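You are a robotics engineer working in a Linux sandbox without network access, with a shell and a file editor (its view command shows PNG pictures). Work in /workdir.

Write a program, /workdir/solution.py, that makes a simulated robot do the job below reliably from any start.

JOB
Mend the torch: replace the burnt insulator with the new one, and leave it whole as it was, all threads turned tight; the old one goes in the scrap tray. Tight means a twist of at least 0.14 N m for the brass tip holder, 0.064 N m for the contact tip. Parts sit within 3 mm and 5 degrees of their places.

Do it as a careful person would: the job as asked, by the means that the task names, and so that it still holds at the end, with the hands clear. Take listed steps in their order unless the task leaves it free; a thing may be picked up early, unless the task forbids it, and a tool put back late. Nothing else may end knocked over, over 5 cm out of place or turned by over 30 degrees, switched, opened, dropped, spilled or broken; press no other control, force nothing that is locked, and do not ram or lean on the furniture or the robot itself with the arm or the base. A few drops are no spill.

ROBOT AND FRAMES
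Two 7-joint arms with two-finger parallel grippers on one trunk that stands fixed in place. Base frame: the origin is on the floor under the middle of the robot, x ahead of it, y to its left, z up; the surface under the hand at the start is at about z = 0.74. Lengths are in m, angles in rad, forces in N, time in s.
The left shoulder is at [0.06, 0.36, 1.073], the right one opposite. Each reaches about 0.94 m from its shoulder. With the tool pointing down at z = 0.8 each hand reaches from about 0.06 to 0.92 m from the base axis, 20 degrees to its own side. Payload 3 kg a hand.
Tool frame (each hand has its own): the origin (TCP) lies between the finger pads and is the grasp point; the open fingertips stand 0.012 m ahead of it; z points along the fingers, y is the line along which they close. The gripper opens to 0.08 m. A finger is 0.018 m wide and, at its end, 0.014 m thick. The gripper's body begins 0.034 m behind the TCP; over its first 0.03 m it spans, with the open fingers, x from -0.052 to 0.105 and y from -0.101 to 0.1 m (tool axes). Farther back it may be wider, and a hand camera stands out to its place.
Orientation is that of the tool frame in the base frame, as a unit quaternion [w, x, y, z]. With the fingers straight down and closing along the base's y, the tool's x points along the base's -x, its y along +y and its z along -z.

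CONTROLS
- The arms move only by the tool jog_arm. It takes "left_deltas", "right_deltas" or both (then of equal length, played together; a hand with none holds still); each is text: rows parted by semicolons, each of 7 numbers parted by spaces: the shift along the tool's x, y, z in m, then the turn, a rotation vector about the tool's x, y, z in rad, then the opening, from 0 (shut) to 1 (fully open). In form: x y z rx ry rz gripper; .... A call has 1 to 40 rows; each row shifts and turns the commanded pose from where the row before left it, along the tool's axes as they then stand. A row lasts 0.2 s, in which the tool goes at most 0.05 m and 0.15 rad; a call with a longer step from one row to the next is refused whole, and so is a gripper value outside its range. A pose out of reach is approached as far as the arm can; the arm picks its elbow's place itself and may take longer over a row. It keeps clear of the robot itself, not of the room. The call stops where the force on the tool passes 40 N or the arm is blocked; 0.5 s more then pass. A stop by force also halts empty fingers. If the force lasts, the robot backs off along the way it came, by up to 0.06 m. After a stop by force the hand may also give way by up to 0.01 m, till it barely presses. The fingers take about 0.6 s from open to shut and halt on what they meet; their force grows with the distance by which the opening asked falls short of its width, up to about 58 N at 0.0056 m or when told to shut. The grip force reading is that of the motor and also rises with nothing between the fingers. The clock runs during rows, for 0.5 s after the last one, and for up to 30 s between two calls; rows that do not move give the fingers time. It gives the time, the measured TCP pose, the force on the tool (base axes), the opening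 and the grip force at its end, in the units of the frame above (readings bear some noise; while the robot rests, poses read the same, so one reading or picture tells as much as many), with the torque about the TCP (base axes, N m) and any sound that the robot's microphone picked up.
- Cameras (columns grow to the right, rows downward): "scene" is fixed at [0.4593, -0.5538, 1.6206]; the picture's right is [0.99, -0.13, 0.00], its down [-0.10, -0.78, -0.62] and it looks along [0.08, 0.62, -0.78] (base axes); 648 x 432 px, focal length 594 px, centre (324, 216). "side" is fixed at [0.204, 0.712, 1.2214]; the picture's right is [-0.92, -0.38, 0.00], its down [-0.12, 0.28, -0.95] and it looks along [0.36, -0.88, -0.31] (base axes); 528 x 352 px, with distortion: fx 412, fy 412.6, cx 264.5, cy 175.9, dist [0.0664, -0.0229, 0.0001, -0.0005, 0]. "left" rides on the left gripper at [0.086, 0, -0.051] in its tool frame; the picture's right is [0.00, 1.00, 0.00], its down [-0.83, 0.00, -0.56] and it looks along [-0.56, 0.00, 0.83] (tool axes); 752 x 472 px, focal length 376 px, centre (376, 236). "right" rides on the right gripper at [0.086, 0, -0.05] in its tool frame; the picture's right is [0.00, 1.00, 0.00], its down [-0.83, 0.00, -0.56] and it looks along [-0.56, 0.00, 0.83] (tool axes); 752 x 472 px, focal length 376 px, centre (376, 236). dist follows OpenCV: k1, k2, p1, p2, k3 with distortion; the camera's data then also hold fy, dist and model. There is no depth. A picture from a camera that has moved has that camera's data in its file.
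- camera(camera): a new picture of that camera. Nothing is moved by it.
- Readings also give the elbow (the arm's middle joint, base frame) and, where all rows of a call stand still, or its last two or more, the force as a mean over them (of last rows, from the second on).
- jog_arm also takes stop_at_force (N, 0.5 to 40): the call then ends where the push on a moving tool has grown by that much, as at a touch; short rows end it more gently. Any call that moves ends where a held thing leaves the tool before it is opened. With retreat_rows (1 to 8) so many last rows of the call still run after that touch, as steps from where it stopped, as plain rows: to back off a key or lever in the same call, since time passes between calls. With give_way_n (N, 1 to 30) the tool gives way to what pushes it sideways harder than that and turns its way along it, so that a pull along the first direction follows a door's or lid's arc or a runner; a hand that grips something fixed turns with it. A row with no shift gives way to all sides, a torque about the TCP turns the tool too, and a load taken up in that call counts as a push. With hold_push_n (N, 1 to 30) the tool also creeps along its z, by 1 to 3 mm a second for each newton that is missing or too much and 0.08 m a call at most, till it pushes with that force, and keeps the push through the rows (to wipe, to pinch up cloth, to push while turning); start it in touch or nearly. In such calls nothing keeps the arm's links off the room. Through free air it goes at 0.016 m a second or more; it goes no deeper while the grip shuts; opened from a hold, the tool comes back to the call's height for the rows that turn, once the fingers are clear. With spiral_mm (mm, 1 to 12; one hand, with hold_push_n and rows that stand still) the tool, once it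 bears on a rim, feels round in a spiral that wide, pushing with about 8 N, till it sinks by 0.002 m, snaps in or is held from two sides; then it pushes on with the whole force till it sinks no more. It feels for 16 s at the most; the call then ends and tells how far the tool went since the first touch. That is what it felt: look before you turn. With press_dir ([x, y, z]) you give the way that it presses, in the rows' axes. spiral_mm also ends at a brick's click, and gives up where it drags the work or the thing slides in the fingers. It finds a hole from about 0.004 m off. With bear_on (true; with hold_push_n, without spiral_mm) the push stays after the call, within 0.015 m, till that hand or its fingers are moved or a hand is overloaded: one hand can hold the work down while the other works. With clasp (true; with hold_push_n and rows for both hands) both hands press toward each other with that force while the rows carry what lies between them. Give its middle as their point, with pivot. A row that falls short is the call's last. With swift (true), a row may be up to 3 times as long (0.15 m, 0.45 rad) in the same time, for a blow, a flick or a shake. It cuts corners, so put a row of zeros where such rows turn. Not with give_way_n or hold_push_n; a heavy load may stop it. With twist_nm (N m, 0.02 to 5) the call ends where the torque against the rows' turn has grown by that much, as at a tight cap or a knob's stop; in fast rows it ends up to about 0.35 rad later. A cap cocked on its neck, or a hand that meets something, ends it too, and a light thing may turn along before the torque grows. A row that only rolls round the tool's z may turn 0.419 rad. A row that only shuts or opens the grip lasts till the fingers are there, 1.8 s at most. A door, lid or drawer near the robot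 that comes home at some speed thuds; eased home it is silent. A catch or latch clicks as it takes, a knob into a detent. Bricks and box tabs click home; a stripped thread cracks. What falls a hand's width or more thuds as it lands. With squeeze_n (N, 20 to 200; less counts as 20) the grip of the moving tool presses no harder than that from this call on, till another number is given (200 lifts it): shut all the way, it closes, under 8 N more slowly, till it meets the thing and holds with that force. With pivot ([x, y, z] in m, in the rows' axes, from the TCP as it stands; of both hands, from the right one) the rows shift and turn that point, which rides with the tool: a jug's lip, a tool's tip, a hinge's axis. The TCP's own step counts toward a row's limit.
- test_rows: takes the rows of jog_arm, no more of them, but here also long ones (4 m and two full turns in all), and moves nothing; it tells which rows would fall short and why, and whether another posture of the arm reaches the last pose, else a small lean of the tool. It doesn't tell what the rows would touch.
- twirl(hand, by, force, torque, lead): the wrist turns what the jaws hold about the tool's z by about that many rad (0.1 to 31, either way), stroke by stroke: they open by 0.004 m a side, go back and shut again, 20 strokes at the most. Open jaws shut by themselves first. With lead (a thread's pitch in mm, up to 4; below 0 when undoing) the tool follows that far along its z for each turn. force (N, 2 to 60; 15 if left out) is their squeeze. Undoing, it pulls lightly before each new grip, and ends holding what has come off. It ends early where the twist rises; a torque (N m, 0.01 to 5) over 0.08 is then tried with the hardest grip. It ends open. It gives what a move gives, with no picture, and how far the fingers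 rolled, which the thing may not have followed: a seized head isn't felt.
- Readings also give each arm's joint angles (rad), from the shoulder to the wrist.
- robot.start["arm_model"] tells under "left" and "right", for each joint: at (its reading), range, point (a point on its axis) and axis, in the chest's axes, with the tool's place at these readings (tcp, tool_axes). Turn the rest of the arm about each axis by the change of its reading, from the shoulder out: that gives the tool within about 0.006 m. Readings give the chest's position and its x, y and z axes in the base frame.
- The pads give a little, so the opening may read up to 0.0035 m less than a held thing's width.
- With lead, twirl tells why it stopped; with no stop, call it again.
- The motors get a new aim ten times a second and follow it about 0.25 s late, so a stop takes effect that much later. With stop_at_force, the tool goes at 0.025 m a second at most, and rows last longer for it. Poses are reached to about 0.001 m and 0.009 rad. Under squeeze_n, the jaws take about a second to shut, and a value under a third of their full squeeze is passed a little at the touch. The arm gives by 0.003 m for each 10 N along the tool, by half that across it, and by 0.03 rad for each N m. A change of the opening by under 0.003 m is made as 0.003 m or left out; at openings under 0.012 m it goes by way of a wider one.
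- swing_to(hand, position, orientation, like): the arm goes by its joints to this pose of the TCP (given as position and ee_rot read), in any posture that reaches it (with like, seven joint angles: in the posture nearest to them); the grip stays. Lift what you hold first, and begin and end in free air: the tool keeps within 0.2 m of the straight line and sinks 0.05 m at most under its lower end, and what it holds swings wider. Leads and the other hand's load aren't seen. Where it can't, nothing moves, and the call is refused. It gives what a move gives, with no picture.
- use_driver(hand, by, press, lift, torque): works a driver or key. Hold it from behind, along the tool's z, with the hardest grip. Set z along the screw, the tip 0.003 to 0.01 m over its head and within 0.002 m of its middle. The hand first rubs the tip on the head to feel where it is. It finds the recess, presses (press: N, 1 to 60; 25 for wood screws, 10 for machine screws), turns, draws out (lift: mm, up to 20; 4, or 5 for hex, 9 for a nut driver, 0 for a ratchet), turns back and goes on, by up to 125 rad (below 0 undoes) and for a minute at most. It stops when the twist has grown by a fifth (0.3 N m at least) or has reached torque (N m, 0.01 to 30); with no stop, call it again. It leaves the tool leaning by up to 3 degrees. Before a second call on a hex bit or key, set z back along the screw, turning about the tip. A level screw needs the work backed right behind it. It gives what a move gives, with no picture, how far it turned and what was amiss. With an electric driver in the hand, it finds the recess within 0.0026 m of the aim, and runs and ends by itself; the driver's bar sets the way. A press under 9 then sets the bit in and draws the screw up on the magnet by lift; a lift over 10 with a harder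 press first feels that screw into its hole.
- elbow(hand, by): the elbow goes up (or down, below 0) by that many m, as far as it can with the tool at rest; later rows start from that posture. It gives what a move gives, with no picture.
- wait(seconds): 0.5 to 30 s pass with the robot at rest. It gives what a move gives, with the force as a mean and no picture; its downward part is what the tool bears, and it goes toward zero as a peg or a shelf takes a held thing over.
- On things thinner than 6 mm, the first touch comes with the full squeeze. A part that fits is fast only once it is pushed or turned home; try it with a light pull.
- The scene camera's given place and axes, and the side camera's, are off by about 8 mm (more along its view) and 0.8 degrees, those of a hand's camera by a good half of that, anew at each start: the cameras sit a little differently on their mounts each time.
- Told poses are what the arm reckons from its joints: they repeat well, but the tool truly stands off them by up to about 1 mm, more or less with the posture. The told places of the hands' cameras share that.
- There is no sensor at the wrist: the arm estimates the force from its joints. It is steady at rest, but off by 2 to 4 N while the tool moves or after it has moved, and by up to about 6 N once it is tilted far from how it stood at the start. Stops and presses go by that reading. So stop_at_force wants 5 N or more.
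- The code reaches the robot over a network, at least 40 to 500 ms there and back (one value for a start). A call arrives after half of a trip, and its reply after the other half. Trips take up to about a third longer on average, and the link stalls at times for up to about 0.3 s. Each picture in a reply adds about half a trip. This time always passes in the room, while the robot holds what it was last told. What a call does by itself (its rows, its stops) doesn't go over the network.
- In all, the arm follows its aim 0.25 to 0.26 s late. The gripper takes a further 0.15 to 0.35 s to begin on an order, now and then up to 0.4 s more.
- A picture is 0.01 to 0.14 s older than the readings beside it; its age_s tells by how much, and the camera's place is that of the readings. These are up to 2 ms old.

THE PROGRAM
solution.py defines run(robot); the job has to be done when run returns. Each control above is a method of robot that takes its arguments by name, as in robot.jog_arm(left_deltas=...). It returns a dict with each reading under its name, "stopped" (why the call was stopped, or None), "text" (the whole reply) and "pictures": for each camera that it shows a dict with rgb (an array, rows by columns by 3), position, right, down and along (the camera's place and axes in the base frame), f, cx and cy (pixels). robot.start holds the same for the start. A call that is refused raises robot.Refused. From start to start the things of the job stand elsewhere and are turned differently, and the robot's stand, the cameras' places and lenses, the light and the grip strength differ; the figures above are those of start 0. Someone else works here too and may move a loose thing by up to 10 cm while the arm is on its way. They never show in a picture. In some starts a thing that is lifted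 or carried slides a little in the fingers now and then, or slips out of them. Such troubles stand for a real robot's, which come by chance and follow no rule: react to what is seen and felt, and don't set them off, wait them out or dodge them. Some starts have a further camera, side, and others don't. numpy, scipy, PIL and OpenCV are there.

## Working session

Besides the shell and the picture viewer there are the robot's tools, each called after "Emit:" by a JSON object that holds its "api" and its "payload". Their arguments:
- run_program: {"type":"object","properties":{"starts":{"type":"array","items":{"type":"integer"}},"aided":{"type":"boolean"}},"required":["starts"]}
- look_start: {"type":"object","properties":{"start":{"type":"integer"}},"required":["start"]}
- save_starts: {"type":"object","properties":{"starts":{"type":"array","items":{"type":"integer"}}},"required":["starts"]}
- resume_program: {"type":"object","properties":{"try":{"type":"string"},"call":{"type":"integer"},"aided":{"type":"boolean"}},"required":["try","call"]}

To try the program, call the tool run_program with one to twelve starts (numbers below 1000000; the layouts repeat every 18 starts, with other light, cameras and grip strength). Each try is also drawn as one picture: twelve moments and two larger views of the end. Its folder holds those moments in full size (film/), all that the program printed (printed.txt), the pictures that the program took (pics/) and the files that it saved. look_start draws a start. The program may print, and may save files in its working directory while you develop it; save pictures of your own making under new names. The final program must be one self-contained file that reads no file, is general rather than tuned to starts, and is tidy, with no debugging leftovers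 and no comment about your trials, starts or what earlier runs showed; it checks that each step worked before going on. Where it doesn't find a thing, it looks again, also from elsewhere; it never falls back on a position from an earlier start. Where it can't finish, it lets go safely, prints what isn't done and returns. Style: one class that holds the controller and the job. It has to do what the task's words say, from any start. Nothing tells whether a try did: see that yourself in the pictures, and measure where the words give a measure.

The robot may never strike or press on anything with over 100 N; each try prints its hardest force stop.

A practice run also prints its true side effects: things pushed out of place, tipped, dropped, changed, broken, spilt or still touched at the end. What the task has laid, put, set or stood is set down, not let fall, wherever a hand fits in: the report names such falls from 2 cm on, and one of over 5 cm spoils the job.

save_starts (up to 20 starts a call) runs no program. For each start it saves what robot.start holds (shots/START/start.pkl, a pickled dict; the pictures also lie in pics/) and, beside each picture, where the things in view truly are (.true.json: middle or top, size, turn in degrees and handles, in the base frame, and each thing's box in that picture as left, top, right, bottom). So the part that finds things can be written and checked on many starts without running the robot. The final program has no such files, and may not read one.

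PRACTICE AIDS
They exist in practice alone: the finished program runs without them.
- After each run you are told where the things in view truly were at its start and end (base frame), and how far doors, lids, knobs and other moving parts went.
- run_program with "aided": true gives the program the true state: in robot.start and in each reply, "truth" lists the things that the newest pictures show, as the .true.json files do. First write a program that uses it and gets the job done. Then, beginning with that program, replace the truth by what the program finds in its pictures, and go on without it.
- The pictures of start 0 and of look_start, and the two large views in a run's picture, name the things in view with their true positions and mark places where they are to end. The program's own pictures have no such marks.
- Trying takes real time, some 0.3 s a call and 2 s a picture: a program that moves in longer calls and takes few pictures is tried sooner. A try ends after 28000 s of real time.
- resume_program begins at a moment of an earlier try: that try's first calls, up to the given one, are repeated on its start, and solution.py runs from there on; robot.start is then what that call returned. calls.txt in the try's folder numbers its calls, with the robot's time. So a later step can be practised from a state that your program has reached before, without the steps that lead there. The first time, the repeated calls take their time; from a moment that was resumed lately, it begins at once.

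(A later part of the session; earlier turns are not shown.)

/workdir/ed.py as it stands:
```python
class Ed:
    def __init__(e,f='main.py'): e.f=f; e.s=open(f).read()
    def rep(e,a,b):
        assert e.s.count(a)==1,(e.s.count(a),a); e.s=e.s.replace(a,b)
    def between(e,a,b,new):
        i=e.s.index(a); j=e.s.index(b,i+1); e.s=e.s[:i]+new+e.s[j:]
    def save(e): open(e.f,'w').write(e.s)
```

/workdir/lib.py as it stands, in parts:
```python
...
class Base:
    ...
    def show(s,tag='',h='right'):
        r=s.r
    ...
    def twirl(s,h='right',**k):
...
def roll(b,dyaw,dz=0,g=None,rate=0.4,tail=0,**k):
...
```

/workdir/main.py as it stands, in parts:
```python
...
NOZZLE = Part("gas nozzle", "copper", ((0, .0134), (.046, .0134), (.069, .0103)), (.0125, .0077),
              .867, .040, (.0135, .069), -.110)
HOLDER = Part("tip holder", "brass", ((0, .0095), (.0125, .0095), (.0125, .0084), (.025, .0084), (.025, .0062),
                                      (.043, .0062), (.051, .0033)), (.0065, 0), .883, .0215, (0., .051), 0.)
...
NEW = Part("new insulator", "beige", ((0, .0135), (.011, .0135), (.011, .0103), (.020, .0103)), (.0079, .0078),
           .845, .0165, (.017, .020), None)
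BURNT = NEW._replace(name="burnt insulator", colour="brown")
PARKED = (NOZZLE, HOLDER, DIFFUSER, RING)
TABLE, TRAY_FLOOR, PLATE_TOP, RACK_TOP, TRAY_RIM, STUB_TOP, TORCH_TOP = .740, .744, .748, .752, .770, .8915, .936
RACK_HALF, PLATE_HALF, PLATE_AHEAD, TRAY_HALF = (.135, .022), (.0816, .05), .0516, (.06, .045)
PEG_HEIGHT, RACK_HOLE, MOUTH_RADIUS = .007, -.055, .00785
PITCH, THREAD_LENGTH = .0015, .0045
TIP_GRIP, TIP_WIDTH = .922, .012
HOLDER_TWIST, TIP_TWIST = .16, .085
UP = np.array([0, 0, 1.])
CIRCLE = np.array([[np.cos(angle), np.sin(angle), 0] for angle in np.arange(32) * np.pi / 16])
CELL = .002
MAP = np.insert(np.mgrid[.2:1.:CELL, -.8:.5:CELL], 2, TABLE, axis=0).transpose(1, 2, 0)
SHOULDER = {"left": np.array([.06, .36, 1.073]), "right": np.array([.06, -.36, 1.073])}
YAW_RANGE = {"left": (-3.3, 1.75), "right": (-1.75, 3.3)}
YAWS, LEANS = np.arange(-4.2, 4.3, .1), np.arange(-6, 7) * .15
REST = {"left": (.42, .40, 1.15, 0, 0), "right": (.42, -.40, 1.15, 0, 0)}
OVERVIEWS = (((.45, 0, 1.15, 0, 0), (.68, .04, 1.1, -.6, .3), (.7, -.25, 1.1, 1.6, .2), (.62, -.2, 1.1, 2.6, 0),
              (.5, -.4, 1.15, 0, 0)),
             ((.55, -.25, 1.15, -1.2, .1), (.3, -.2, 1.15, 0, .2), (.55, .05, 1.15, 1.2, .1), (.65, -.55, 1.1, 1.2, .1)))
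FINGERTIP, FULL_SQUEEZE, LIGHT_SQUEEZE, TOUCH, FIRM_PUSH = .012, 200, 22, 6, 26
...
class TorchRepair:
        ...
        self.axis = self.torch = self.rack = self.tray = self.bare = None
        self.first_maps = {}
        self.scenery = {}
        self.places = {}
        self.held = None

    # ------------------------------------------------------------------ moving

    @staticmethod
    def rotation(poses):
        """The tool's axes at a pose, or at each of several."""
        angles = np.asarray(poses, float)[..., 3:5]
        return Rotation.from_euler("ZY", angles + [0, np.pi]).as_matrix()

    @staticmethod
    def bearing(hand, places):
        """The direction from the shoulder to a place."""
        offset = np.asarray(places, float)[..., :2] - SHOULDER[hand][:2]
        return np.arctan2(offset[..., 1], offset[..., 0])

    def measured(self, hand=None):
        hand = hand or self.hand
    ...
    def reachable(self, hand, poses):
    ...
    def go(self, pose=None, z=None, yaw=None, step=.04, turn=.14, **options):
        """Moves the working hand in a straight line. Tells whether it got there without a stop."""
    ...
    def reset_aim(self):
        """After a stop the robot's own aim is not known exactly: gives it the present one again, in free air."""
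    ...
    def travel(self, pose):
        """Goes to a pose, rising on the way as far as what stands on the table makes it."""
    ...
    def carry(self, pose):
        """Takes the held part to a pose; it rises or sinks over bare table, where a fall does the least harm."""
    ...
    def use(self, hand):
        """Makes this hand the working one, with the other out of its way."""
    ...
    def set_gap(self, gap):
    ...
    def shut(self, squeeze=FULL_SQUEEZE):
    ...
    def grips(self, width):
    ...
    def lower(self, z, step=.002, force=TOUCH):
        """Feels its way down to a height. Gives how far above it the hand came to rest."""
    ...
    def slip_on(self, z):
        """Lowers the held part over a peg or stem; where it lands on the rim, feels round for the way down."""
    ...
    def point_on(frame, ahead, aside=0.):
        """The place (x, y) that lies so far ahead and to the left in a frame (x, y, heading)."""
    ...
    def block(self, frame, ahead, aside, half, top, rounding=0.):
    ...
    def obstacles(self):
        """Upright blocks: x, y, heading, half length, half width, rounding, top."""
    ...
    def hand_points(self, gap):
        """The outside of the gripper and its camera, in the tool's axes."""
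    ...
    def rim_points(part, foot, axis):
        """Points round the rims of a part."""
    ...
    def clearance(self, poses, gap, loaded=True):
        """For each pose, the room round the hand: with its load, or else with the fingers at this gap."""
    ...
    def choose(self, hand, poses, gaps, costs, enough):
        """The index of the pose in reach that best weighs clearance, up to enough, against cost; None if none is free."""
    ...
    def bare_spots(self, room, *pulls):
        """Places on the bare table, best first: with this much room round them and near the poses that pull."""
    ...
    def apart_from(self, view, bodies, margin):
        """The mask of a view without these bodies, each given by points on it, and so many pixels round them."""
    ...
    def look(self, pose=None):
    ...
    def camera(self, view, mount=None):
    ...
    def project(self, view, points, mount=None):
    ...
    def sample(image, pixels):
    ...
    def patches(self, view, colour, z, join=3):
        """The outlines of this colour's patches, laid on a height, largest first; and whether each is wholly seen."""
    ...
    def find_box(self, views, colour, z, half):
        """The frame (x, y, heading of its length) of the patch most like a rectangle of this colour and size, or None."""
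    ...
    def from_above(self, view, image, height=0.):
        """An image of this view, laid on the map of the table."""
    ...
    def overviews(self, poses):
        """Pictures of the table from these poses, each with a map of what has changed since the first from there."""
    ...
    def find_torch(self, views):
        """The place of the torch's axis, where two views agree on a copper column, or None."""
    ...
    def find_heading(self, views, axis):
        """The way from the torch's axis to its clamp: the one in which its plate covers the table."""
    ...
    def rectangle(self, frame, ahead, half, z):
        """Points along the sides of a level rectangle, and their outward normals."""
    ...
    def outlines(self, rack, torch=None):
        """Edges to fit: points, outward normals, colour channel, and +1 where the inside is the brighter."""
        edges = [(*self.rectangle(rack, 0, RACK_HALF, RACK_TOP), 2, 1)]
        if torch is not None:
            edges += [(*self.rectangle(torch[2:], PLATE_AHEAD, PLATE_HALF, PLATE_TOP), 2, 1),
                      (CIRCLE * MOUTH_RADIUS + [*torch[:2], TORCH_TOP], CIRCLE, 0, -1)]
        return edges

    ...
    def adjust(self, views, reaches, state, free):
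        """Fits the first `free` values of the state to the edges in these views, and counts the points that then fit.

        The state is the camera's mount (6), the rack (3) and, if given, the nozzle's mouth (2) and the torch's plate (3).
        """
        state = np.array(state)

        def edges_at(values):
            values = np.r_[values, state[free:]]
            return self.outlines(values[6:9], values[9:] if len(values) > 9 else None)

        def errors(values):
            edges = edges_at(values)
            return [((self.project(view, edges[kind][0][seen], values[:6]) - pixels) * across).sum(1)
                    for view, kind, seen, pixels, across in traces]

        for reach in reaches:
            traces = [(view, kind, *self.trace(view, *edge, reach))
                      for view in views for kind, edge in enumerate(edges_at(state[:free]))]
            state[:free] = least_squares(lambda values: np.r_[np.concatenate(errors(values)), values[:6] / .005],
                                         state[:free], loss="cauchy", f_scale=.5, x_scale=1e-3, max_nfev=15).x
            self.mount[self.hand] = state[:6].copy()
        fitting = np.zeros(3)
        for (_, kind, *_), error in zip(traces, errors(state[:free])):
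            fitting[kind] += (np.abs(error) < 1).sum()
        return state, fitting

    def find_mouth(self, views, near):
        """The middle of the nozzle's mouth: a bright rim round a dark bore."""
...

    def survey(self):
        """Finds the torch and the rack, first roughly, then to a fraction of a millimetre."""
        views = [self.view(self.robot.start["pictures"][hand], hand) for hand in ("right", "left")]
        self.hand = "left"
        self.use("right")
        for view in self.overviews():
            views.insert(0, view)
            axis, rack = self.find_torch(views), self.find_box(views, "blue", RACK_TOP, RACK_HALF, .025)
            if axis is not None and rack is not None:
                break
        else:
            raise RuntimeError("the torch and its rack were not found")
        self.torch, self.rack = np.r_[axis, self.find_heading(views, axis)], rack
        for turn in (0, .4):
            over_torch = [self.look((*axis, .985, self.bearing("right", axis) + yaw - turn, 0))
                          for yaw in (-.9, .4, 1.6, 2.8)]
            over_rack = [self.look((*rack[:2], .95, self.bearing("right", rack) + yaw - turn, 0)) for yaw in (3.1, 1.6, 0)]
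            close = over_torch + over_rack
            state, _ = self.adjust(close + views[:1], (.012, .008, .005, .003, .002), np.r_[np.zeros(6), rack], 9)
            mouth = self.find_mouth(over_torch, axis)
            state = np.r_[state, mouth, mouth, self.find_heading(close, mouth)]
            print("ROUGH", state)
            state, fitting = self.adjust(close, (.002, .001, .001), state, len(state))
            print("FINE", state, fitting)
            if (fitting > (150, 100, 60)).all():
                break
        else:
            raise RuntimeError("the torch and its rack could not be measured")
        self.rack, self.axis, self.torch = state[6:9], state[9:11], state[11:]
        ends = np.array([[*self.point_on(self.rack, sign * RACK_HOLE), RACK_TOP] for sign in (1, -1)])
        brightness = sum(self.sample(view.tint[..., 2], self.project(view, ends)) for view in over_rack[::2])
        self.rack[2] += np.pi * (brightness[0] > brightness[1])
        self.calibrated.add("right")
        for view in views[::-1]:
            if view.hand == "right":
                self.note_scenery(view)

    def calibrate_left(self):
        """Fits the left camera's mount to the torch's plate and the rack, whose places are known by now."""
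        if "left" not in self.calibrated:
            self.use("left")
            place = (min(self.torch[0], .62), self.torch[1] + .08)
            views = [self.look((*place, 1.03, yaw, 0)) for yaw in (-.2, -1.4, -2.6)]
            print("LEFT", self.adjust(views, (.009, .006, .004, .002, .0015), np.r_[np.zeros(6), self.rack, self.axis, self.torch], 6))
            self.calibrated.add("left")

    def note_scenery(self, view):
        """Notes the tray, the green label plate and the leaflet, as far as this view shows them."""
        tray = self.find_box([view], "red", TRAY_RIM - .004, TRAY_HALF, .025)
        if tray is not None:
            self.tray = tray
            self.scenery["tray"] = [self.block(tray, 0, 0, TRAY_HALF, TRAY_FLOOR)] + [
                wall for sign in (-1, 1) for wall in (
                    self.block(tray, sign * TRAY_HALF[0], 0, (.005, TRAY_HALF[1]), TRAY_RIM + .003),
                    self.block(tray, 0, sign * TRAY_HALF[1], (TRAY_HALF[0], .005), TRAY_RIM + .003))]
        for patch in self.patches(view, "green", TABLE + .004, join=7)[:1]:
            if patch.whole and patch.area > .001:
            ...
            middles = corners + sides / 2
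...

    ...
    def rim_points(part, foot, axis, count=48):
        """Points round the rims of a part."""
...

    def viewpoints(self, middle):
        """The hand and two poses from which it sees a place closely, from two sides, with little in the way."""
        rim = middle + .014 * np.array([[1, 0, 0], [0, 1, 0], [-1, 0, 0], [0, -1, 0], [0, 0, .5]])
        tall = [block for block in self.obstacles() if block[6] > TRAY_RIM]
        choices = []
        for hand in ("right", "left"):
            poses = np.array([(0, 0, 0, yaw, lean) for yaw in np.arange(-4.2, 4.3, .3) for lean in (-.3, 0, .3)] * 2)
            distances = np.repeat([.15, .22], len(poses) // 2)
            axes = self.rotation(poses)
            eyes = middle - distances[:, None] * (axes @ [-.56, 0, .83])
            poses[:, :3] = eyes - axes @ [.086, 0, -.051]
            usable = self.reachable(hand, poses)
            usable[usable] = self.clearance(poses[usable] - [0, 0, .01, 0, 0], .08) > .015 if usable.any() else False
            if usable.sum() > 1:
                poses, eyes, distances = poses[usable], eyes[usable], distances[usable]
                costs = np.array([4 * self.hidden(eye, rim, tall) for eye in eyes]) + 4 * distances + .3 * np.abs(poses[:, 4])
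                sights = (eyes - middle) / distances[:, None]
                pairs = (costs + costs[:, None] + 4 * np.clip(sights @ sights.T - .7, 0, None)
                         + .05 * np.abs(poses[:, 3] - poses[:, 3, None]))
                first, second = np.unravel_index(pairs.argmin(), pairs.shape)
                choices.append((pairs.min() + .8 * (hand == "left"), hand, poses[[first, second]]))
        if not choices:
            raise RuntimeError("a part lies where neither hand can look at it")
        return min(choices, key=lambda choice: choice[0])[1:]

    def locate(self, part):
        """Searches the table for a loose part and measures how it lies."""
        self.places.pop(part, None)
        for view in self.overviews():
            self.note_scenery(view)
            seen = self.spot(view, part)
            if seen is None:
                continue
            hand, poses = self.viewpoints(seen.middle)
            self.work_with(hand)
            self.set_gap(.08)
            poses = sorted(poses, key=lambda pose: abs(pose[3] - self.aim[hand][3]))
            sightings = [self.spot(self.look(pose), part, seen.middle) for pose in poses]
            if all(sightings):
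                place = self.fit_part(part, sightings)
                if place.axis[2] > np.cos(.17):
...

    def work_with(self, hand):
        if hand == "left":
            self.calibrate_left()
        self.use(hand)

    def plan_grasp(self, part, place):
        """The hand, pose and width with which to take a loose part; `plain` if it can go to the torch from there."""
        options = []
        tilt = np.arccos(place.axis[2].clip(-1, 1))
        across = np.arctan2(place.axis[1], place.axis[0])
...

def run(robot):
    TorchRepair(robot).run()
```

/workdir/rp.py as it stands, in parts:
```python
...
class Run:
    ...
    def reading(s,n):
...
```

```bash
cd /workdir; cat > rw2.py <<'E'
from ed import Ed
e=Ed()
e.rep('''        edges = [(*self.rectangle(rack, 0, RACK_HALF, RACK_TOP), 2, 1)]
''','''        points, normals = self.rectangle(rack, 0, RACK_HALF, RACK_TOP)
        ends = np.abs(normals[:, :2] @ self.point_on((0, 0, rack[2]), 1)) > .5
        edges = [(points[some], normals[some], 2, 1) for some in (~ends, ends)]
''')
e.rep('fitting = np.zeros(3)','fitting = np.zeros(4)')
e.between('    def survey(self):','    def calibrate_left','''    def survey(self):
        """Finds the torch and the rack, first roughly, then to a fraction of a millimetre."""
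        self.hand = "left"
        views = []
        for poses in OVERVIEWS:
            views += self.overviews(poses)
            axis, rack = self.find_torch(views), self.find_box(views, "blue", RACK_TOP, RACK_HALF)
            if axis is not None and rack is not None:
                break
        else:
            raise RuntimeError("the torch and its rack were not found")
        self.torch, self.rack = np.r_[axis, self.find_heading(views, axis)], rack
        self.note_scenery(views)
        for turn in (0, .4):
            over_torch = [self.look((*axis, .985, self.bearing("right", axis) + yaw - turn, 0))
                          for yaw in (-.9, .4, 1.6, 2.8)]
            over_rack = [self.look((*rack[:2], .95, self.bearing("right", rack) + yaw - turn, 0)) for yaw in (3.1, 1.6, 0)]
            close = over_torch + over_rack
            rack = self.find_box(views + close, "blue", RACK_TOP, RACK_HALF)
            state, _ = self.adjust(close + views, (.012, .008, .005, .003, .002), np.r_[np.zeros(6), rack], 9)
            mouth = self.find_mouth(over_torch, axis)
            state = np.r_[state, mouth, mouth, self.find_heading(close, mouth)]
            state, fitting = self.adjust(close, (.002, .001, .001), state, len(state))
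            if (fitting > (140, 12, 100, 60)).all():
                break
        else:
            raise RuntimeError("the torch and its rack could not be measured")
        self.rack, self.axis, self.torch = state[6:9], state[9:11], state[11:]
        ends = np.array([[*self.point_on(self.rack, sign * RACK_HOLE), RACK_TOP] for sign in (1, -1)])
        brightness = sum(self.sample(view.tint[..., 2], self.project(view, ends)) for view in over_rack[::2])
        self.rack[2] += np.pi * (brightness[0] > brightness[1])
        self.note_scenery(views)

''')
e.between('    def calibrate_left','    def note_scenery','''    def work_with(self, hand):
        """Changes hands; the left camera's mount is first fitted to the torch and the rack, known by now."""
        self.use(hand)
        if not self.mount[hand].any():
            place = (min(self.torch[0], .62), self.torch[1] + .08)
            views = [self.look((*place, 1.03, yaw, 0)) for yaw in (-.2, -1.4, -2.6)]
            self.adjust(views, (.009, .006, .004, .002, .0015), np.r_[np.zeros(6), self.rack, self.axis, self.torch], 6)

''')
e.between('    def note_scenery','    def viewpoints','''    def note_scenery(self, views):
        """Notes the tray, the green label plate and the leaflet, as far as these views show them."""
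        tray = self.find_box(views, "red", TRAY_RIM - .004, TRAY_HALF)
        if tray is not None:
            self.tray = tray
            self.scenery["tray"] = [self.block(tray, 0, 0, TRAY_HALF, TRAY_FLOOR)] + [
                wall for sign in (-1, 1) for wall in (
                    self.block(tray, sign * TRAY_HALF[0], 0, (.005, TRAY_HALF[1]), TRAY_RIM + .003),
                    self.block(tray, 0, sign * TRAY_HALF[1], (TRAY_HALF[0], .005), TRAY_RIM + .003))]
        labels = [patch for view in views for patch in self.patches(view, "green", TABLE + .004, join=7)[:1]
                  if patch.whole and patch.area > .001]
        if labels:
            centre, size, angle = cv2.minAreaRect(sorted(labels, key=lambda patch: patch.area)[len(labels) // 2].outline)
            self.scenery["label"] = [(*centre, np.radians(angle), size[0] / 2, size[1] / 2, .004, TABLE + .015)]
        feet = []
        for patch in [patch for view in views for patch in self.patches(view, "paper", TABLE)[:1] if patch.area > .03]:
            corners = cv2.approxPolyDP(cv2.convexHull(patch.outline), .006, True)[:, 0].astype(float)
            for first, second in zip(corners, np.roll(corners, -1, axis=0)):
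                middle, side = (first + second) / 2, second - first
                if .2 < np.linalg.norm(side) < .35:
                    feet.append((np.linalg.norm(middle - self.torch[:2]), middle, side, corners.mean(0)))
        if feet:
            _, middle, side, centre = min(feet, key=lambda foot: foot[0])
            back = side[::-1] * [-1, 1] * np.sign(side[::-1] * [-1, 1] @ (centre - middle))
            frame = np.array([*middle, np.arctan2(back[1], back[0])])
            half_width = max(np.linalg.norm(side), .42 - np.linalg.norm(side) / 2) / 2 + .03
            self.scenery["leaflet"] = [self.block(frame, .15 + depth / 2, 0, (.15 - depth / 2, half_width), TABLE + height)
                                       for depth, height in ((-.006, .05), (.012, .11), (.034, .19), (.064, .28))]

    # ------------------------------------------------------------------ matching a part's shape

    @staticmethod
    @lru_cache
    def sketch(part):
        """Points on a part's edges about its middle (x toward the eye, z along its axis) and the edges' directions;
        then, for every 5 degrees between its axis and the line of sight, how much edge each point shows."""
        heights, radii = np.array(part.rims).T
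        points, ways = [], []
        for height, radius in (*part.rims, *zip((0, heights[-1]), part.bores)):
            for angle in np.linspace(0, 2 * np.pi, int(2 * np.pi * radius / .003), endpoint=False):
                points.append([radius * np.cos(angle), radius * np.sin(angle), height])
                ways.append([-.003 * np.sin(angle), .003 * np.cos(angle), 0])
        for height, side in product(np.arange(.0012, heights[-1], .002), (-1, 1)):
            below, above = np.interp([height - 1e-5, height + 1e-5], heights, radii)
            points.append([0, side * below, height])
            ways.append([0, side * (above - below) * 100, .002])
        points, ways = np.array(points), np.array(ways)
        slants = np.radians(np.arange(0, 181, 5))
        sights = np.column_stack([np.sin(slants), 0 * slants, np.cos(slants)])
        rays = points[:, None] + sights[:, None, None] * np.geomspace(.001, .06, 20)[:, None]
        inside = np.hypot(rays[..., 0], rays[..., 1]) < np.interp(rays[..., 2], heights, radii, left=0, right=0) - .0002
        weights = ~inside.any(-1) * np.linalg.norm(np.cross(ways, sights[:, None]), axis=-1)
        return points - heights[-1] / 2 * UP, ways, weights / weights.sum(1, keepdims=True)

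    @staticmethod
    def edge_map(view):
        """For each pixel the direction of the edge there, as cosine and sine of twice its angle; zero where none is."""
        logs = cv2.GaussianBlur(np.log(view.rgb + 10), (0, 0), .8)
        dx, dy = (cv2.Sobel(logs, cv2.CV_32F, *order, scale=1 / 8) for order in ((1, 0), (0, 1)))
        strength = cv2.dilate((dx * dx + dy * dy).mean(-1), np.ones((3, 3))) + .02 ** 2
        return np.dstack([(dy * dy - dx * dx).mean(-1), -2 * (dx * dy).mean(-1)]) * (view.clear / strength)[..., None]

    def drawing(self, view, part, middles, axes):
        """The pixels and weighted directions of the part's edges, for each way it may lie."""
        points, ways, weights = self.sketch(part)
        sights = self.unit(self.camera(view)[0] - middles)
        aside = self.unit(np.cross(axes, sights + 1e-6))
        frames = np.stack([np.cross(aside, axes), aside, axes], axis=1)
        places = middles[:, None] + points @ frames
        pixels = self.project(view, places)
        dx, dy = np.moveaxis(self.unit(self.project(view, places + ways @ frames / 10) - pixels), -1, 0)
        slants = np.degrees(np.arccos((sights * axes).sum(1).clip(-1, 1)))
        return pixels, np.dstack([dx * dx - dy * dy, 2 * dx * dy]) * weights[np.rint(slants / 5).astype(int), :, None]

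    @staticmethod
    def unit(vectors):
        return vectors / np.linalg.norm(vectors, axis=-1, keepdims=True).clip(1e-12)

    def likeness(self, views, blur, part, middles, axes):
        """For each way the part may lie, the share of its edges that the views show."""
        total = 0
        for view in views:
            pixels, strokes = self.drawing(view, part, middles, axes)
            found = cv2.remap(view.edges[blur], pixels.astype(np.float32), None, cv2.INTER_LINEAR)
            total = total + (found * strokes).sum((1, 2))
        return total / len(views)

    def guesses(self, views, part, near):
        """The eight most promising ways (middle, axis) for the part to lie near a place."""
        ups, turns = np.linspace(-1, 1, 400), np.arange(400) * np.pi * (3 - np.sqrt(5))
        axes = np.column_stack([np.sqrt(1 - ups ** 2) * np.cos(turns), np.sqrt(1 - ups ** 2) * np.sin(turns), ups])
        grid = np.mgrid[-18:19, -18:19, -12:13].reshape(3, -1).T * .0015 + near
        scores = np.zeros((len(axes), len(grid)), np.float32)
        for view in views:
            pixels, strokes = self.drawing(view, part, np.tile(near, (len(axes), 1)), axes)
            offsets = np.rint((pixels - self.project(view, near)) / 2).astype(int)
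            reach = np.abs(offsets).max()
            centres = np.rint(self.project(view, grid) / 2).astype(int)
            corner = centres.min(0)
            window = cv2.warpAffine(view.edges[0][::2, ::2], np.c_[np.eye(2), reach - corner],
                                    (centres.max(0) - corner + 2 * reach + 1).tolist())
            columns, rows = (centres - corner).T
            for score, offset, stroke in zip(scores, offsets + reach, strokes):
                stamp = np.zeros((2 * reach + 1, 2 * reach + 1, 2), np.float32)
                np.add.at(stamp, (offset[:, 1], offset[:, 0]), stroke)
                score += cv2.matchTemplate(window, stamp, cv2.TM_CCORR)[rows, columns]
        heights, radii = np.array(part.rims).T
        lowest = ((heights - heights[-1] / 2) * axes[:, 2:] - radii * np.hypot(axes[:, :1], axes[:, 1:2])).min(1)
        scores[lowest[:, None] + grid[:, 2] < TABLE - .003] = -1
        for other, place in self.places.items():
            scores[:, np.linalg.norm(grid - self.middle(other, place), axis=1) < .012] = -1
        guesses = []
        for index in np.argsort(-scores.max(1)):
            middle, axis = grid[scores[index].argmax()], axes[index]
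            if all(axis @ old_axis < .94 or np.linalg.norm(middle - old) > .004 for old, old_axis in guesses):
                guesses.append((middle, axis))
                if len(guesses) == 8:
                    break
        return guesses

    def refine(self, views, part, middle, axis, shift=.0015, turn=.08):
        """Homes in on the best likeness near a guess. Gives that likeness, the middle and the axis."""
        noise = np.random.default_rng(0).normal(size=(15, 2, 100, 3)) * .83 ** np.arange(15)[:, None, None, None]
        for count, (shifts, turns) in enumerate(noise):
            middles, axes = middle + shifts * shift, self.unit(axis + turns * turn)
            likeness = self.likeness(views, count // 5, part, middles, axes)
            best = np.argsort(-likeness)[:8]
            middle, axis = middles[best].mean(0), self.unit(axes[best].mean(0))
        return likeness[best].mean(), middle, axis

    def match(self, views, part, near):
        """The place (foot, axis) near here that looks most like the part, and whether it stands upright on a floor."""
        for view in views:
            edges = self.edge_map(view)
            view.edges = [cv2.GaussianBlur(edges, (0, 0), 1.5), cv2.GaussianBlur(edges, (0, 0), .7), edges]
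        fits = [self.refine(views, part, *guess) for guess in self.guesses(views, part, near)]
        likeness, middle, axis = max(fits, key=lambda fit: fit[0])
        half = part.rims[-1][0] / 2
        if part.bores[0] == part.bores[1] and axis[2] < 0:
            axis = -axis
        floor = min((TABLE, TRAY_FLOOR, PLATE_TOP, RACK_TOP), key=lambda z: abs(z + half - middle[2]))
        upright = axis[2] > np.cos(.12) and abs(floor + half - middle[2]) < .002
        if upright:
            _, middle, axis = self.refine(views, part, np.r_[middle[:2], floor + half], UP, np.array([.001, .001, 0]), 0)
        return SimpleNamespace(foot=middle - half * axis, axis=axis, upright=upright, likeness=likeness)

    # ------------------------------------------------------------------ loose parts

    @staticmethod
    def middle(part, place):
        return place.foot + part.rims[-1][0] / 2 * place.axis

    def hidden(self, eye, points, blocks):
        """The share of these points that the blocks hide from the eye."""
        lines = points[:, None] + np.linspace(0, 1, 120)[1:, None] * (eye - points)[:, None]
        return (self.room(lines, blocks) < 0).any(1).mean()

    def evidence(self, views, part):
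        """A map of the table that is high where several views show a patch of the part's colour, above all a new one."""
        known = [self.rim_points(other, place.foot, place.axis) for other, place in self.places.items()]
        known.append(np.vstack([[*self.axis, z] + .015 * CIRCLE for z in (.83, TORCH_TOP)]))
        maps = []
        for view in views:
            mask = (self.mask(view, part.colour) * self.apart_from(view, known, 2)).astype(np.float32)
            weights = self.from_above(view, mask, .01) * np.float32(.15 + view.changed)
            maps.append(cv2.GaussianBlur(weights, (0, 0), .008 / CELL) - cv2.GaussianBlur(weights, (0, 0), .03 / CELL))
        table = cv2.fillConvexPoly(np.zeros_like(self.bare), cv2.convexHull(cv2.findNonZero(self.bare // .02)), 1)
        return np.sqrt(np.clip(maps, 0, None)).mean(0) * table

    def leads(self, part):
        """Places where the part may lie: where it was left, then what looks like it from above, the likeliest first."""
        if part in self.places:
            yield self.middle(part, self.places.pop(part))
        for poses in OVERVIEWS:
            views = self.overviews(poses)
            self.note_scenery(views)
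            evidence = self.evidence(views, part)
            for _ in range(3):
                spot = MAP[np.unravel_index(evidence.argmax(), evidence.shape)]
                evidence[np.linalg.norm(MAP - spot, axis=-1) < .025] = 0
                yield spot + (.012 + part.rims[-1][0] / 4) * UP

''')
e.between('    def viewpoints','def run(robot)','''    def viewpoints(self, middle):
        """The hand and two poses from which it sees a place closely, from two sides, with little in the way."""
        rim = middle + .014 * np.array([[1, 0, 0], [0, 1, 0], [-1, 0, 0], [0, -1, 0], [0, 0, .5]])
        tall = [block for block in self.obstacles() if block[6] > TRAY_RIM]
        choices = [(np.inf, self.hand, [])]
        for hand in SHOULDER:
            poses = np.array([(0, 0, 0, yaw, lean) for yaw in YAWS[::3] for lean in (-.3, 0, .3)] * 2)
            distances = np.repeat([.16, .22], len(poses) // 2)
            axes = self.rotation(poses)
            eyes = middle - distances[:, None] * (axes @ [-.56, 0, .83])
            poses[:, :3] = eyes - axes @ [.086, 0, -.051]
            usable = self.reachable(hand, poses) & (poses[:, 2] > 2 * middle[2] - TABLE + .04)
            usable &= self.clearance(poses - [0, 0, .01, 0, 0], .08) > .015
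            if usable.sum() > 1:
                poses, eyes, distances = poses[usable], eyes[usable], distances[usable]
                costs = np.array([4 * self.hidden(eye, rim, tall) for eye in eyes]) + 4 * distances + .3 * np.abs(poses[:, 4])
                sights = self.unit(eyes - middle)
                pairs = (costs + costs[:, None] + 4 * np.clip(sights @ sights.T - .7, 0, None)
                         + .05 * np.abs(poses[:, 3] - poses[:, 3, None]))
                pair = poses[list(np.unravel_index(pairs.argmin(), pairs.shape))]
                choices.append((pairs.min() + .8 * (hand == "left"), hand, pair))
        return min(choices, key=lambda choice: choice[0])[1:]

    def locate(self, part):
        """Searches the table for a loose part and measures how it lies."""
        for near in self.leads(part):
            hand, poses = self.viewpoints(near)
            if len(poses):
                self.work_with(hand)
                self.travel(poses[0])
                self.set_gap(.08)
                place = self.match([self.look(pose) for pose in poses], part, near)
                if place.likeness > .35:
                    return place
        raise RuntimeError(f"the {part.name} was not found")

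    @staticmethod
    def holds(part, axis):
        """Ways for the pads to hold a part whose axis lies so in the tool: its foot in the tool, its width, a cost."""
        heights = np.arange(.0005, part.rims[-1][0], .001)
        radii = np.interp(heights, *np.array(part.rims).T)
        for height, aside in product(heights[1::3], (0, -.005, .005)):
            foot = np.array([aside, 0, .007]) - height * axis
            line = foot + heights[:, None] * axis
            between = (np.abs(line[:, 0]) < .009) & (line[:, 2] < FINGERTIP)
            radius = radii[between].max()
            contact = (between & (radii > radius - .0004) & (line[:, 2] > -.009)).sum()
            if contact > 3 and (line[:, 2] - radii * abs(axis[0])).min() > -.030:
                yield foot, 2 * radius, .0004 * max(0, 9 - contact) + .3 * abs(aside) + .02 * abs(height - heights.mean())

    def standing(self, part, foot, axis):
        """The lean at which the hand can put down a part held like this most nearly upright, and the tilt that is left."""
        axes = self.rotation(np.column_stack([np.zeros((len(LEANS), 4)), LEANS]))[:, 2]
        room = (self.hand_points(.03) @ axes.T).min(0) - (self.rim_points(part, foot, axis) @ axes.T).min(0)
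        tilts = np.arccos((axes @ axis).clip(-1, 1))
        best = np.argmin(tilts + 100 * np.clip(.0015 - room, 0, None) + 5 * (room < .0005))
        return LEANS[best], tilts[best]

    def plan_grasp(self, part, place, hands):
        """The hand, pose, finger gap and width with which to take a loose part; `plain` if that is its usual grip."""
        across = np.arctan2(place.axis[1], place.axis[0])
        groups = [YAWS] if abs(place.axis[2]) > np.cos(.2) else [[across + turns * np.pi] for turns in range(-2, 3)]
        options = []
        for yaws, lean in product(groups, LEANS):
            axes = self.rotation([(0, 0, 0, yaw, lean) for yaw in yaws])
            axis = self.unit(place.axis @ axes[0] * [1, 0, 1])
            holds = [(foot, width, .003 + cost + .003 * abs(lean) + .012 * self.standing(part, foot, axis)[1])
                     for foot, width, cost in self.holds(part, axis)]
            if place.upright and lean == 0:
                holds.append((part.grip * UP, 2 * part.rims[0][1], 0))
            for (foot, width, cost), (spare, penalty) in product(holds, ((.012, 0), (.007, .002), (.004, .005))):
                for yaw, position in zip(yaws, place.foot - axes @ foot):
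                    options.append((*position, yaw, lean, round(width + spare, 3), cost + penalty, width, cost == 0))
        options = np.array(options)
        for hand in hands:
            best = self.choose(hand, options[:, :5], options[:, 5], options[:, 6], .006)
            if best is not None:
                gap, _, width, plain = options[best, 5:]
                return SimpleNamespace(hand=hand, pose=options[best, :5], gap=gap, width=width, plain=plain)
        raise RuntimeError(f"the {part.name} lies where no hand can take it")

    def pick_up(self, part, hands=("right", "left")):
        """Takes a loose part in its usual grip with the first of these hands; from a free spot if it lies awkwardly."""
        for _ in range(7):
            place = self.places[part] = self.locate(part)
            plan = self.plan_grasp(part, place, hands)
            self.work_with(plan.hand)
            top = self.rim_points(part, place.foot, place.axis)[:, 2].max()
            self.travel([*plan.pose[:2], max(top, plan.pose[2]) + .03, *plan.pose[3:]])
            self.set_gap(plan.gap)
            if self.take(part, plan.pose, place, plan.width):
                del self.places[part]
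                self.go(z=plan.pose[2] + .022, step=.005)
                if part is BURNT or (plan.plain and plan.hand == hands[0]):
                    return
                self.set_aside()
        raise RuntimeError(f"the {part.name} could not be picked up")

    # ------------------------------------------------------------------ taking and putting

    def take(self, part, pose, place, width=None):
        """From right above, goes down to a part and grips it. Tells whether it is in the fingers."""
        width = width or 2 * part.rims[0][1]
        above, gap = self.aim[self.hand][2], self.gap[self.hand]
        if self.lower(pose[2], step=.004) < .003:
            axes, position = self.rotation(pose), self.measured()[:3]
            self.shut()
            if self.grips(width):
                self.held = SimpleNamespace(part=part, width=width, foot=(place.foot - position) @ axes,
                                            axis=place.axis @ axes)
                self.held.foot[1] -= (self.middle(part, place) - position) @ axes[:, 1]
                return True
            self.set_gap(gap)
        self.go(z=above, step=.008)
        return False

    def let_go(self, spare=.009):
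        """Takes the weight off the hand and opens it. Gives the place where the part was left."""
        pose = self.measured()
        self.go(z=pose[2])
        held, self.held = self.held, None
        self.set_gap(held.width + spare)
        axes = self.rotation(self.aim[self.hand])
        return SimpleNamespace(foot=pose[:3] + axes @ held.foot, axis=axes @ held.axis)

    def resting_poses(self, spots, floor, leans):
        """The poses, for each spot, lean and yaw, at which the held part rests on a floor with its middle over the spot."""
        poses = np.array([(*spot, floor, yaw, lean) for spot in spots for lean in leans for yaw in YAWS])
        axes = self.rotation(poses)
        poses[:, :2] -= (axes @ self.middle(self.held.part, self.held))[:, :2]
        poses[:, 2] -= (axes[:, 2] @ self.rim_points(self.held.part, self.held.foot, self.held.axis).T).min(1)
        return poses

    def set_down(self, pose, peg=False, spare=.009):
        """Sets the held part down with the hand at this pose, lets go and rises clear of it."""
        part = self.held.part
        self.carry(pose + [0, 0, .025, 0, 0])
        short = self.slip_on(pose[2] - .001) if peg else self.lower(pose[2] - .002)
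        if short > .02:
            raise RuntimeError(f"something is in the way of the {part.name}")
        place = self.places[part] = self.let_go(spare)
        place.foot[2] -= self.aim[self.hand][2] - pose[2]
        place.pose = self.aim[self.hand].copy()
        place.pose[2] = pose[2]
        self.go(z=self.rim_points(part, place.foot, place.axis)[:, 2].max() + .025, step=.008)

    def set_aside(self):
        """Stands the held part on a free spot in reach of both hands, as nearly upright as the grip allows."""
        spots = self.bare_spots(.08, (self.aim[self.hand], .1), ((.5, -.05), .15))
        poses = np.column_stack([spots, np.tile([TABLE, 0, 0], (len(spots), 1))])
        spots = spots[self.reachable("left", poses) & self.reachable("right", poses)][::4]
        lean, _ = self.standing(self.held.part, self.held.foot, self.held.axis)
        poses = self.resting_poses(spots, TABLE, [lean])
        best = self.choose(self.hand, poses, self.held.width + .012, np.arange(len(poses)) // len(YAWS) * .0005, .01)
        if best is None:
            raise RuntimeError(f"there is no room to set the {self.held.part.name} down")
        self.set_down(poses[best])

    def park(self):
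        """Stands the held part on its peg of the rack."""
        poses = self.resting_poses([self.point_on(self.rack, self.held.part.peg)], RACK_TOP, [0])
        best = self.choose("right", poses, self.held.width + .012, 0, .012)
        if best is None:
            return self.set_aside()
        self.set_down(poses[best], peg=True)

    def fetch(self, part):
        """Takes a part from where the hand has left it."""
        place = self.places[part]
        self.use("right")
        self.travel([*place.pose[:2], place.foot[2] + part.rims[-1][0] + .025, *place.pose[3:]])
        self.set_gap(2 * part.rims[0][1] + .012)
        if not self.take(part, place.pose, place):
            raise RuntimeError(f"the {part.name} is not where it was left")
        del self.places[part]
        self.go(z=place.pose[2] + .022, step=.004)

    def scrap(self):
        """Stands the held part in the tray, with the other hand if this one does not reach."""
        if self.tray is None:
            raise RuntimeError("the scrap tray was not found")
        for _ in range(2):
            spots = [self.point_on(self.tray, ahead) for ahead in (0, -.02, .02)]
            poses = self.resting_poses(spots, TRAY_FLOOR, LEANS[3:-3])
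            costs = .01 * np.abs(poses[:, 4]) + .003 * (np.arange(len(poses)) >= len(poses) / 3)
            best = self.choose(self.hand, poses, self.held.width + .007, costs, .006)
            if best is not None:
                break
            self.set_aside()
            self.pick_up(BURNT, ["left" if self.hand == "right" else "right"])
        else:
            raise RuntimeError("the scrap tray is out of reach")
        self.carry(poses[best] + [0, 0, .055, 0, 0])
        self.set_down(poses[best], spare=.007)

    # ------------------------------------------------------------------ work on the torch

    def over_torch(self, z):
        """The right hand's pose on the torch's axis."""
        return np.array([*self.axis, z, self.bearing("right", self.axis) + 1.1, 0])

    @staticmethod
    def top_under(part):
        """The top of what a part goes over on the torch."""
        return TORCH_TOP if part is NOZZLE else STUB_TOP

    def hover(self, top, gap):
        """Brings the empty right hand over the torch, clear of this height, with the fingers at a gap."""
        self.use("right")
        pose = self.over_torch(top + .022)
        if np.linalg.norm(self.aim["right"][:2] - self.axis) > .005:
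            self.travel(pose + [0, 0, max(0, TORCH_TOP - top), 0, 0])
        self.go(z=pose[2], step=.01)
        self.go(pose, turn=.4)
        self.reset_aim()
        self.set_gap(gap)

    def feel(self, part, above=0., force=TOUCH):
        """Bears on a part on the torch with the fingertips. Gives how far it sits above its place; below 0 if missing."""
        gap, height = part.probe
        top = max(part.home + part.rims[-1][0] + above, STUB_TOP)
        self.hover(top, gap)
        depth = .004 + (force - TOUCH) * .0003
        offset = self.lower(part.home + height + FINGERTIP - depth, force=force) - depth
        self.go(z=top + .022, step=.01)
        return offset

    def take_off(self, part, offset=0.):
        """Takes the topmost part off the torch, where it sits so far above its place."""
        foot = part.home + offset
        self.hover(max(foot + part.rims[-1][0], STUB_TOP), 2 * part.rims[0][1] + .012)
        if part is HOLDER:
            foot = self.unscrew(foot)
        pose = self.over_torch(foot + part.grip)
        if not self.take(part, pose, SimpleNamespace(foot=np.r_[self.axis, foot], axis=UP)):
            raise RuntimeError(f"the {part.name} could not be gripped on the torch")
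        clear = self.top_under(part) + part.grip
        self.go(z=min(clear, pose[2] + .026), step=.003)
        self.go(z=clear + .018, step=.008)
        if self.aim["right"][2] < clear:
            raise RuntimeError(f"the {part.name} does not come off")

    def stroke(self, start, end, squeeze):
        """One turn of the wrist on the tip holder: back with open fingers, grip, and round; each to a height and yaw."""
        self.set_gap(.028)
        self.go(z=start[0], yaw=start[1], turn=.4)
        self.shut(squeeze)
        if not self.grips(2 * HOLDER.rims[0][1]):
            raise RuntimeError("the tip holder is not between the fingers")
        self.go(z=end[0], yaw=end[1], turn=.4)

    def is_fast(self):
        """Tries what the fingers grip with a light pull, and tells whether it stayed."""
        z, before = self.aim[self.hand][2], self.measured()[2]
        self.go(z=z + .004, step=.002)
        rise = self.measured()[2] - before
        self.go(z=z, step=.002)
        return rise < .002

    def unscrew(self, foot):
        """Turns the tip holder off its thread and leaves it standing there. Gives the height of its foot."""
        low, high = self.bearing("right", self.axis) + YAW_RANGE["right"]
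        loose = max(foot, HOLDER.home + THREAD_LENGTH)
        if self.lower(foot + HOLDER.grip, step=.004) > .003:
            raise RuntimeError("the fingers could not get down to the tip holder")
        for _ in range(9):
            before, foot = foot, min(loose, foot + PITCH * (high - low) / (2 * np.pi))
            self.stroke((before + HOLDER.grip, low), (foot + HOLDER.grip, high), FULL_SQUEEZE)
            if foot == loose and not self.is_fast():
                self.set_gap(.028)
                self.hover(foot + HOLDER.rims[-1][0], .028)
                return foot
        raise RuntimeError("the tip holder does not come loose")

    def screw_on(self):
        """Runs the tip holder, which the hand has set on its thread, down to its seat."""
        low, high = self.bearing("right", self.axis) + YAW_RANGE["right"]
        z = HOLDER.home + THREAD_LENGTH + HOLDER.grip - .0015
        self.go(z=self.aim["right"][2] - .0007, yaw=low, turn=.3)
        self.let_go()
        self.hover(HOLDER.home + THREAD_LENGTH + HOLDER.rims[-1][0], .028)
        if self.lower(z, step=.004) > .003:
            raise RuntimeError("the tip holder does not sit on its thread")
        for _ in range(5):
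            self.stroke((z + PITCH * (high - low) / (2 * np.pi), high), (z, low), LIGHT_SQUEEZE)
        self.shut()
        if not self.is_fast():
            raise RuntimeError("the tip holder's thread did not take")
        self.set_gap(.028)

    def tighten(self, name, z, width, twist=None):
        """Proves the twist, if one is given; then turns on till the pads slip, so that nothing backs off."""
        for count in range(5 if twist else 0):
            self.hover(TORCH_TOP, .028)
            self.lower(z, step=.004)
            self.reading = self.robot.twirl(hand="right", by=2, force=58, torque=twist, lead=PITCH * 1000)
            proved = "rose to the torque" in str(self.reading["stopped"])
            self.aim["right"], self.aim_is_exact["right"], self.gap["right"] = self.measured(), False, 0.
            self.set_gap(.028)
            if proved:
                break
            if count == 4:
                raise RuntimeError(f"the {name} does not get tight")
        self.hover(TORCH_TOP, .028)
        self.lower(z, step=.004)
        self.shut()
        if not self.grips(width):
            raise RuntimeError(f"the {name} is not between the fingers")
        self.go(yaw=self.aim["right"][3] - 1.2, turn=.08)
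        self.set_gap(.028)

    def put_on(self):
        """Sets the held part in its place on the torch, and feels whether it sits there."""
        part = self.held.part
        pose = self.over_torch(part.home + THREAD_LENGTH * (part is HOLDER))
        pose[:3] -= self.rotation(pose) @ self.held.foot
        self.carry(pose + [0, 0, self.top_under(part) + .02 - part.home, 0, 0])
        if part is NOZZLE:
            short = self.lower(pose[2])
            if short < .035:
                short = self.lower(pose[2] - .006, step=.001, force=FIRM_PUSH)
        else:
            short = self.slip_on(pose[2] - .001)
        if short > .024:
            raise RuntimeError(f"the {part.name} does not go on")
        if part is HOLDER:
            self.screw_on()
            self.tighten(part.name, part.home + part.grip, self.width(part), HOLDER_TWIST)
            self.tighten("contact tip", TIP_GRIP, TIP_WIDTH, TIP_TWIST)
            self.tighten(part.name, part.home + part.grip, self.width(part))
        else:
            self.let_go()
        offset = self.feel(part, above=.01)
        if offset > .0015:
            offset = self.feel(part, offset, FIRM_PUSH)
        if abs(offset) > .0018:
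            raise RuntimeError(f"the {part.name} does not sit in its place")

    # ------------------------------------------------------------------ the job

    def recover(self, part):
        """Takes a part up again after a mishap: from the torch if it is there, or else from wherever it lies."""
        if part not in self.places:
            offset = self.feel(part, above=.05)
            if offset > -.002:
                return self.take_off(part, offset)
        self.pick_up(part)

    def back_off(self):
        """Frees the hand after a mishap, setting down what it still holds."""
        self.aim[self.hand], self.aim_is_exact[self.hand] = self.measured(), False
        if not self.held:
            self.gap[self.hand], gap = 0., self.reading[self.hand + "_finger_gap"]
            self.set_gap(min(.08, gap + .008))
        on_torch = self.axis is not None and np.linalg.norm(self.aim[self.hand][:2] - self.axis) < .02
        self.go(z=TORCH_TOP + .06 if on_torch else self.aim[self.hand][2] + .03, step=.008)
        if self.held:
            self.set_aside()

    def transfer(self, part, get, put):
        """Gets a part and puts it in its next place; after a mishap, finds it and tries again."""
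        for attempt in range(5):
            try:
                if attempt:
                    self.back_off()
                (self.recover if attempt else get)(part)
                return put()
            except (RuntimeError, self.robot.Refused) as mishap:
                print(f"Mishap: {mishap}")
        raise RuntimeError(f"the {part.name} could not be brought to its place")

    def run(self):
        steps = [(f"take the {part.name} off", part, self.take_off, self.park) for part in PARKED]
        steps += [("scrap the burnt insulator", BURNT, self.take_off, self.scrap),
                  ("fit the new insulator", NEW, self.pick_up, self.put_on)]
        steps += [(f"put the {part.name} back", part, self.fetch, self.put_on) for part in PARKED[::-1]]
        try:
            self.survey()
            while steps:
                self.transfer(*steps[0][1:])
                steps.pop(0)
            print("The torch is mended and the burnt insulator is in the scrap tray.")
        except (RuntimeError, self.robot.Refused) as trouble:
            print(f"Stopped: {trouble}. Not done: {', '.join(step[0] for step in steps)}.")
        try:
            self.back_off()
            self.travel(REST[self.hand])
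        except (RuntimeError, self.robot.Refused) as trouble:
            print(f"The hand could not be withdrawn: {trouble}.")


''')
e.s=e.s.replace('2 * part.rims[0][1]','self.width(part)').replace('2 * HOLDER.rims[0][1]','self.width(HOLDER)')
e.rep('''    @staticmethod
    def middle(part, place):''','''    @staticmethod
    def width(part):
        return 2 * part.rims[0][1]

    @staticmethod
    def middle(part, place):''')
e.save()
E
python3 rw2.py && python3 -c "import main" && wc -l main.py
```

```text
1178 main.py
```

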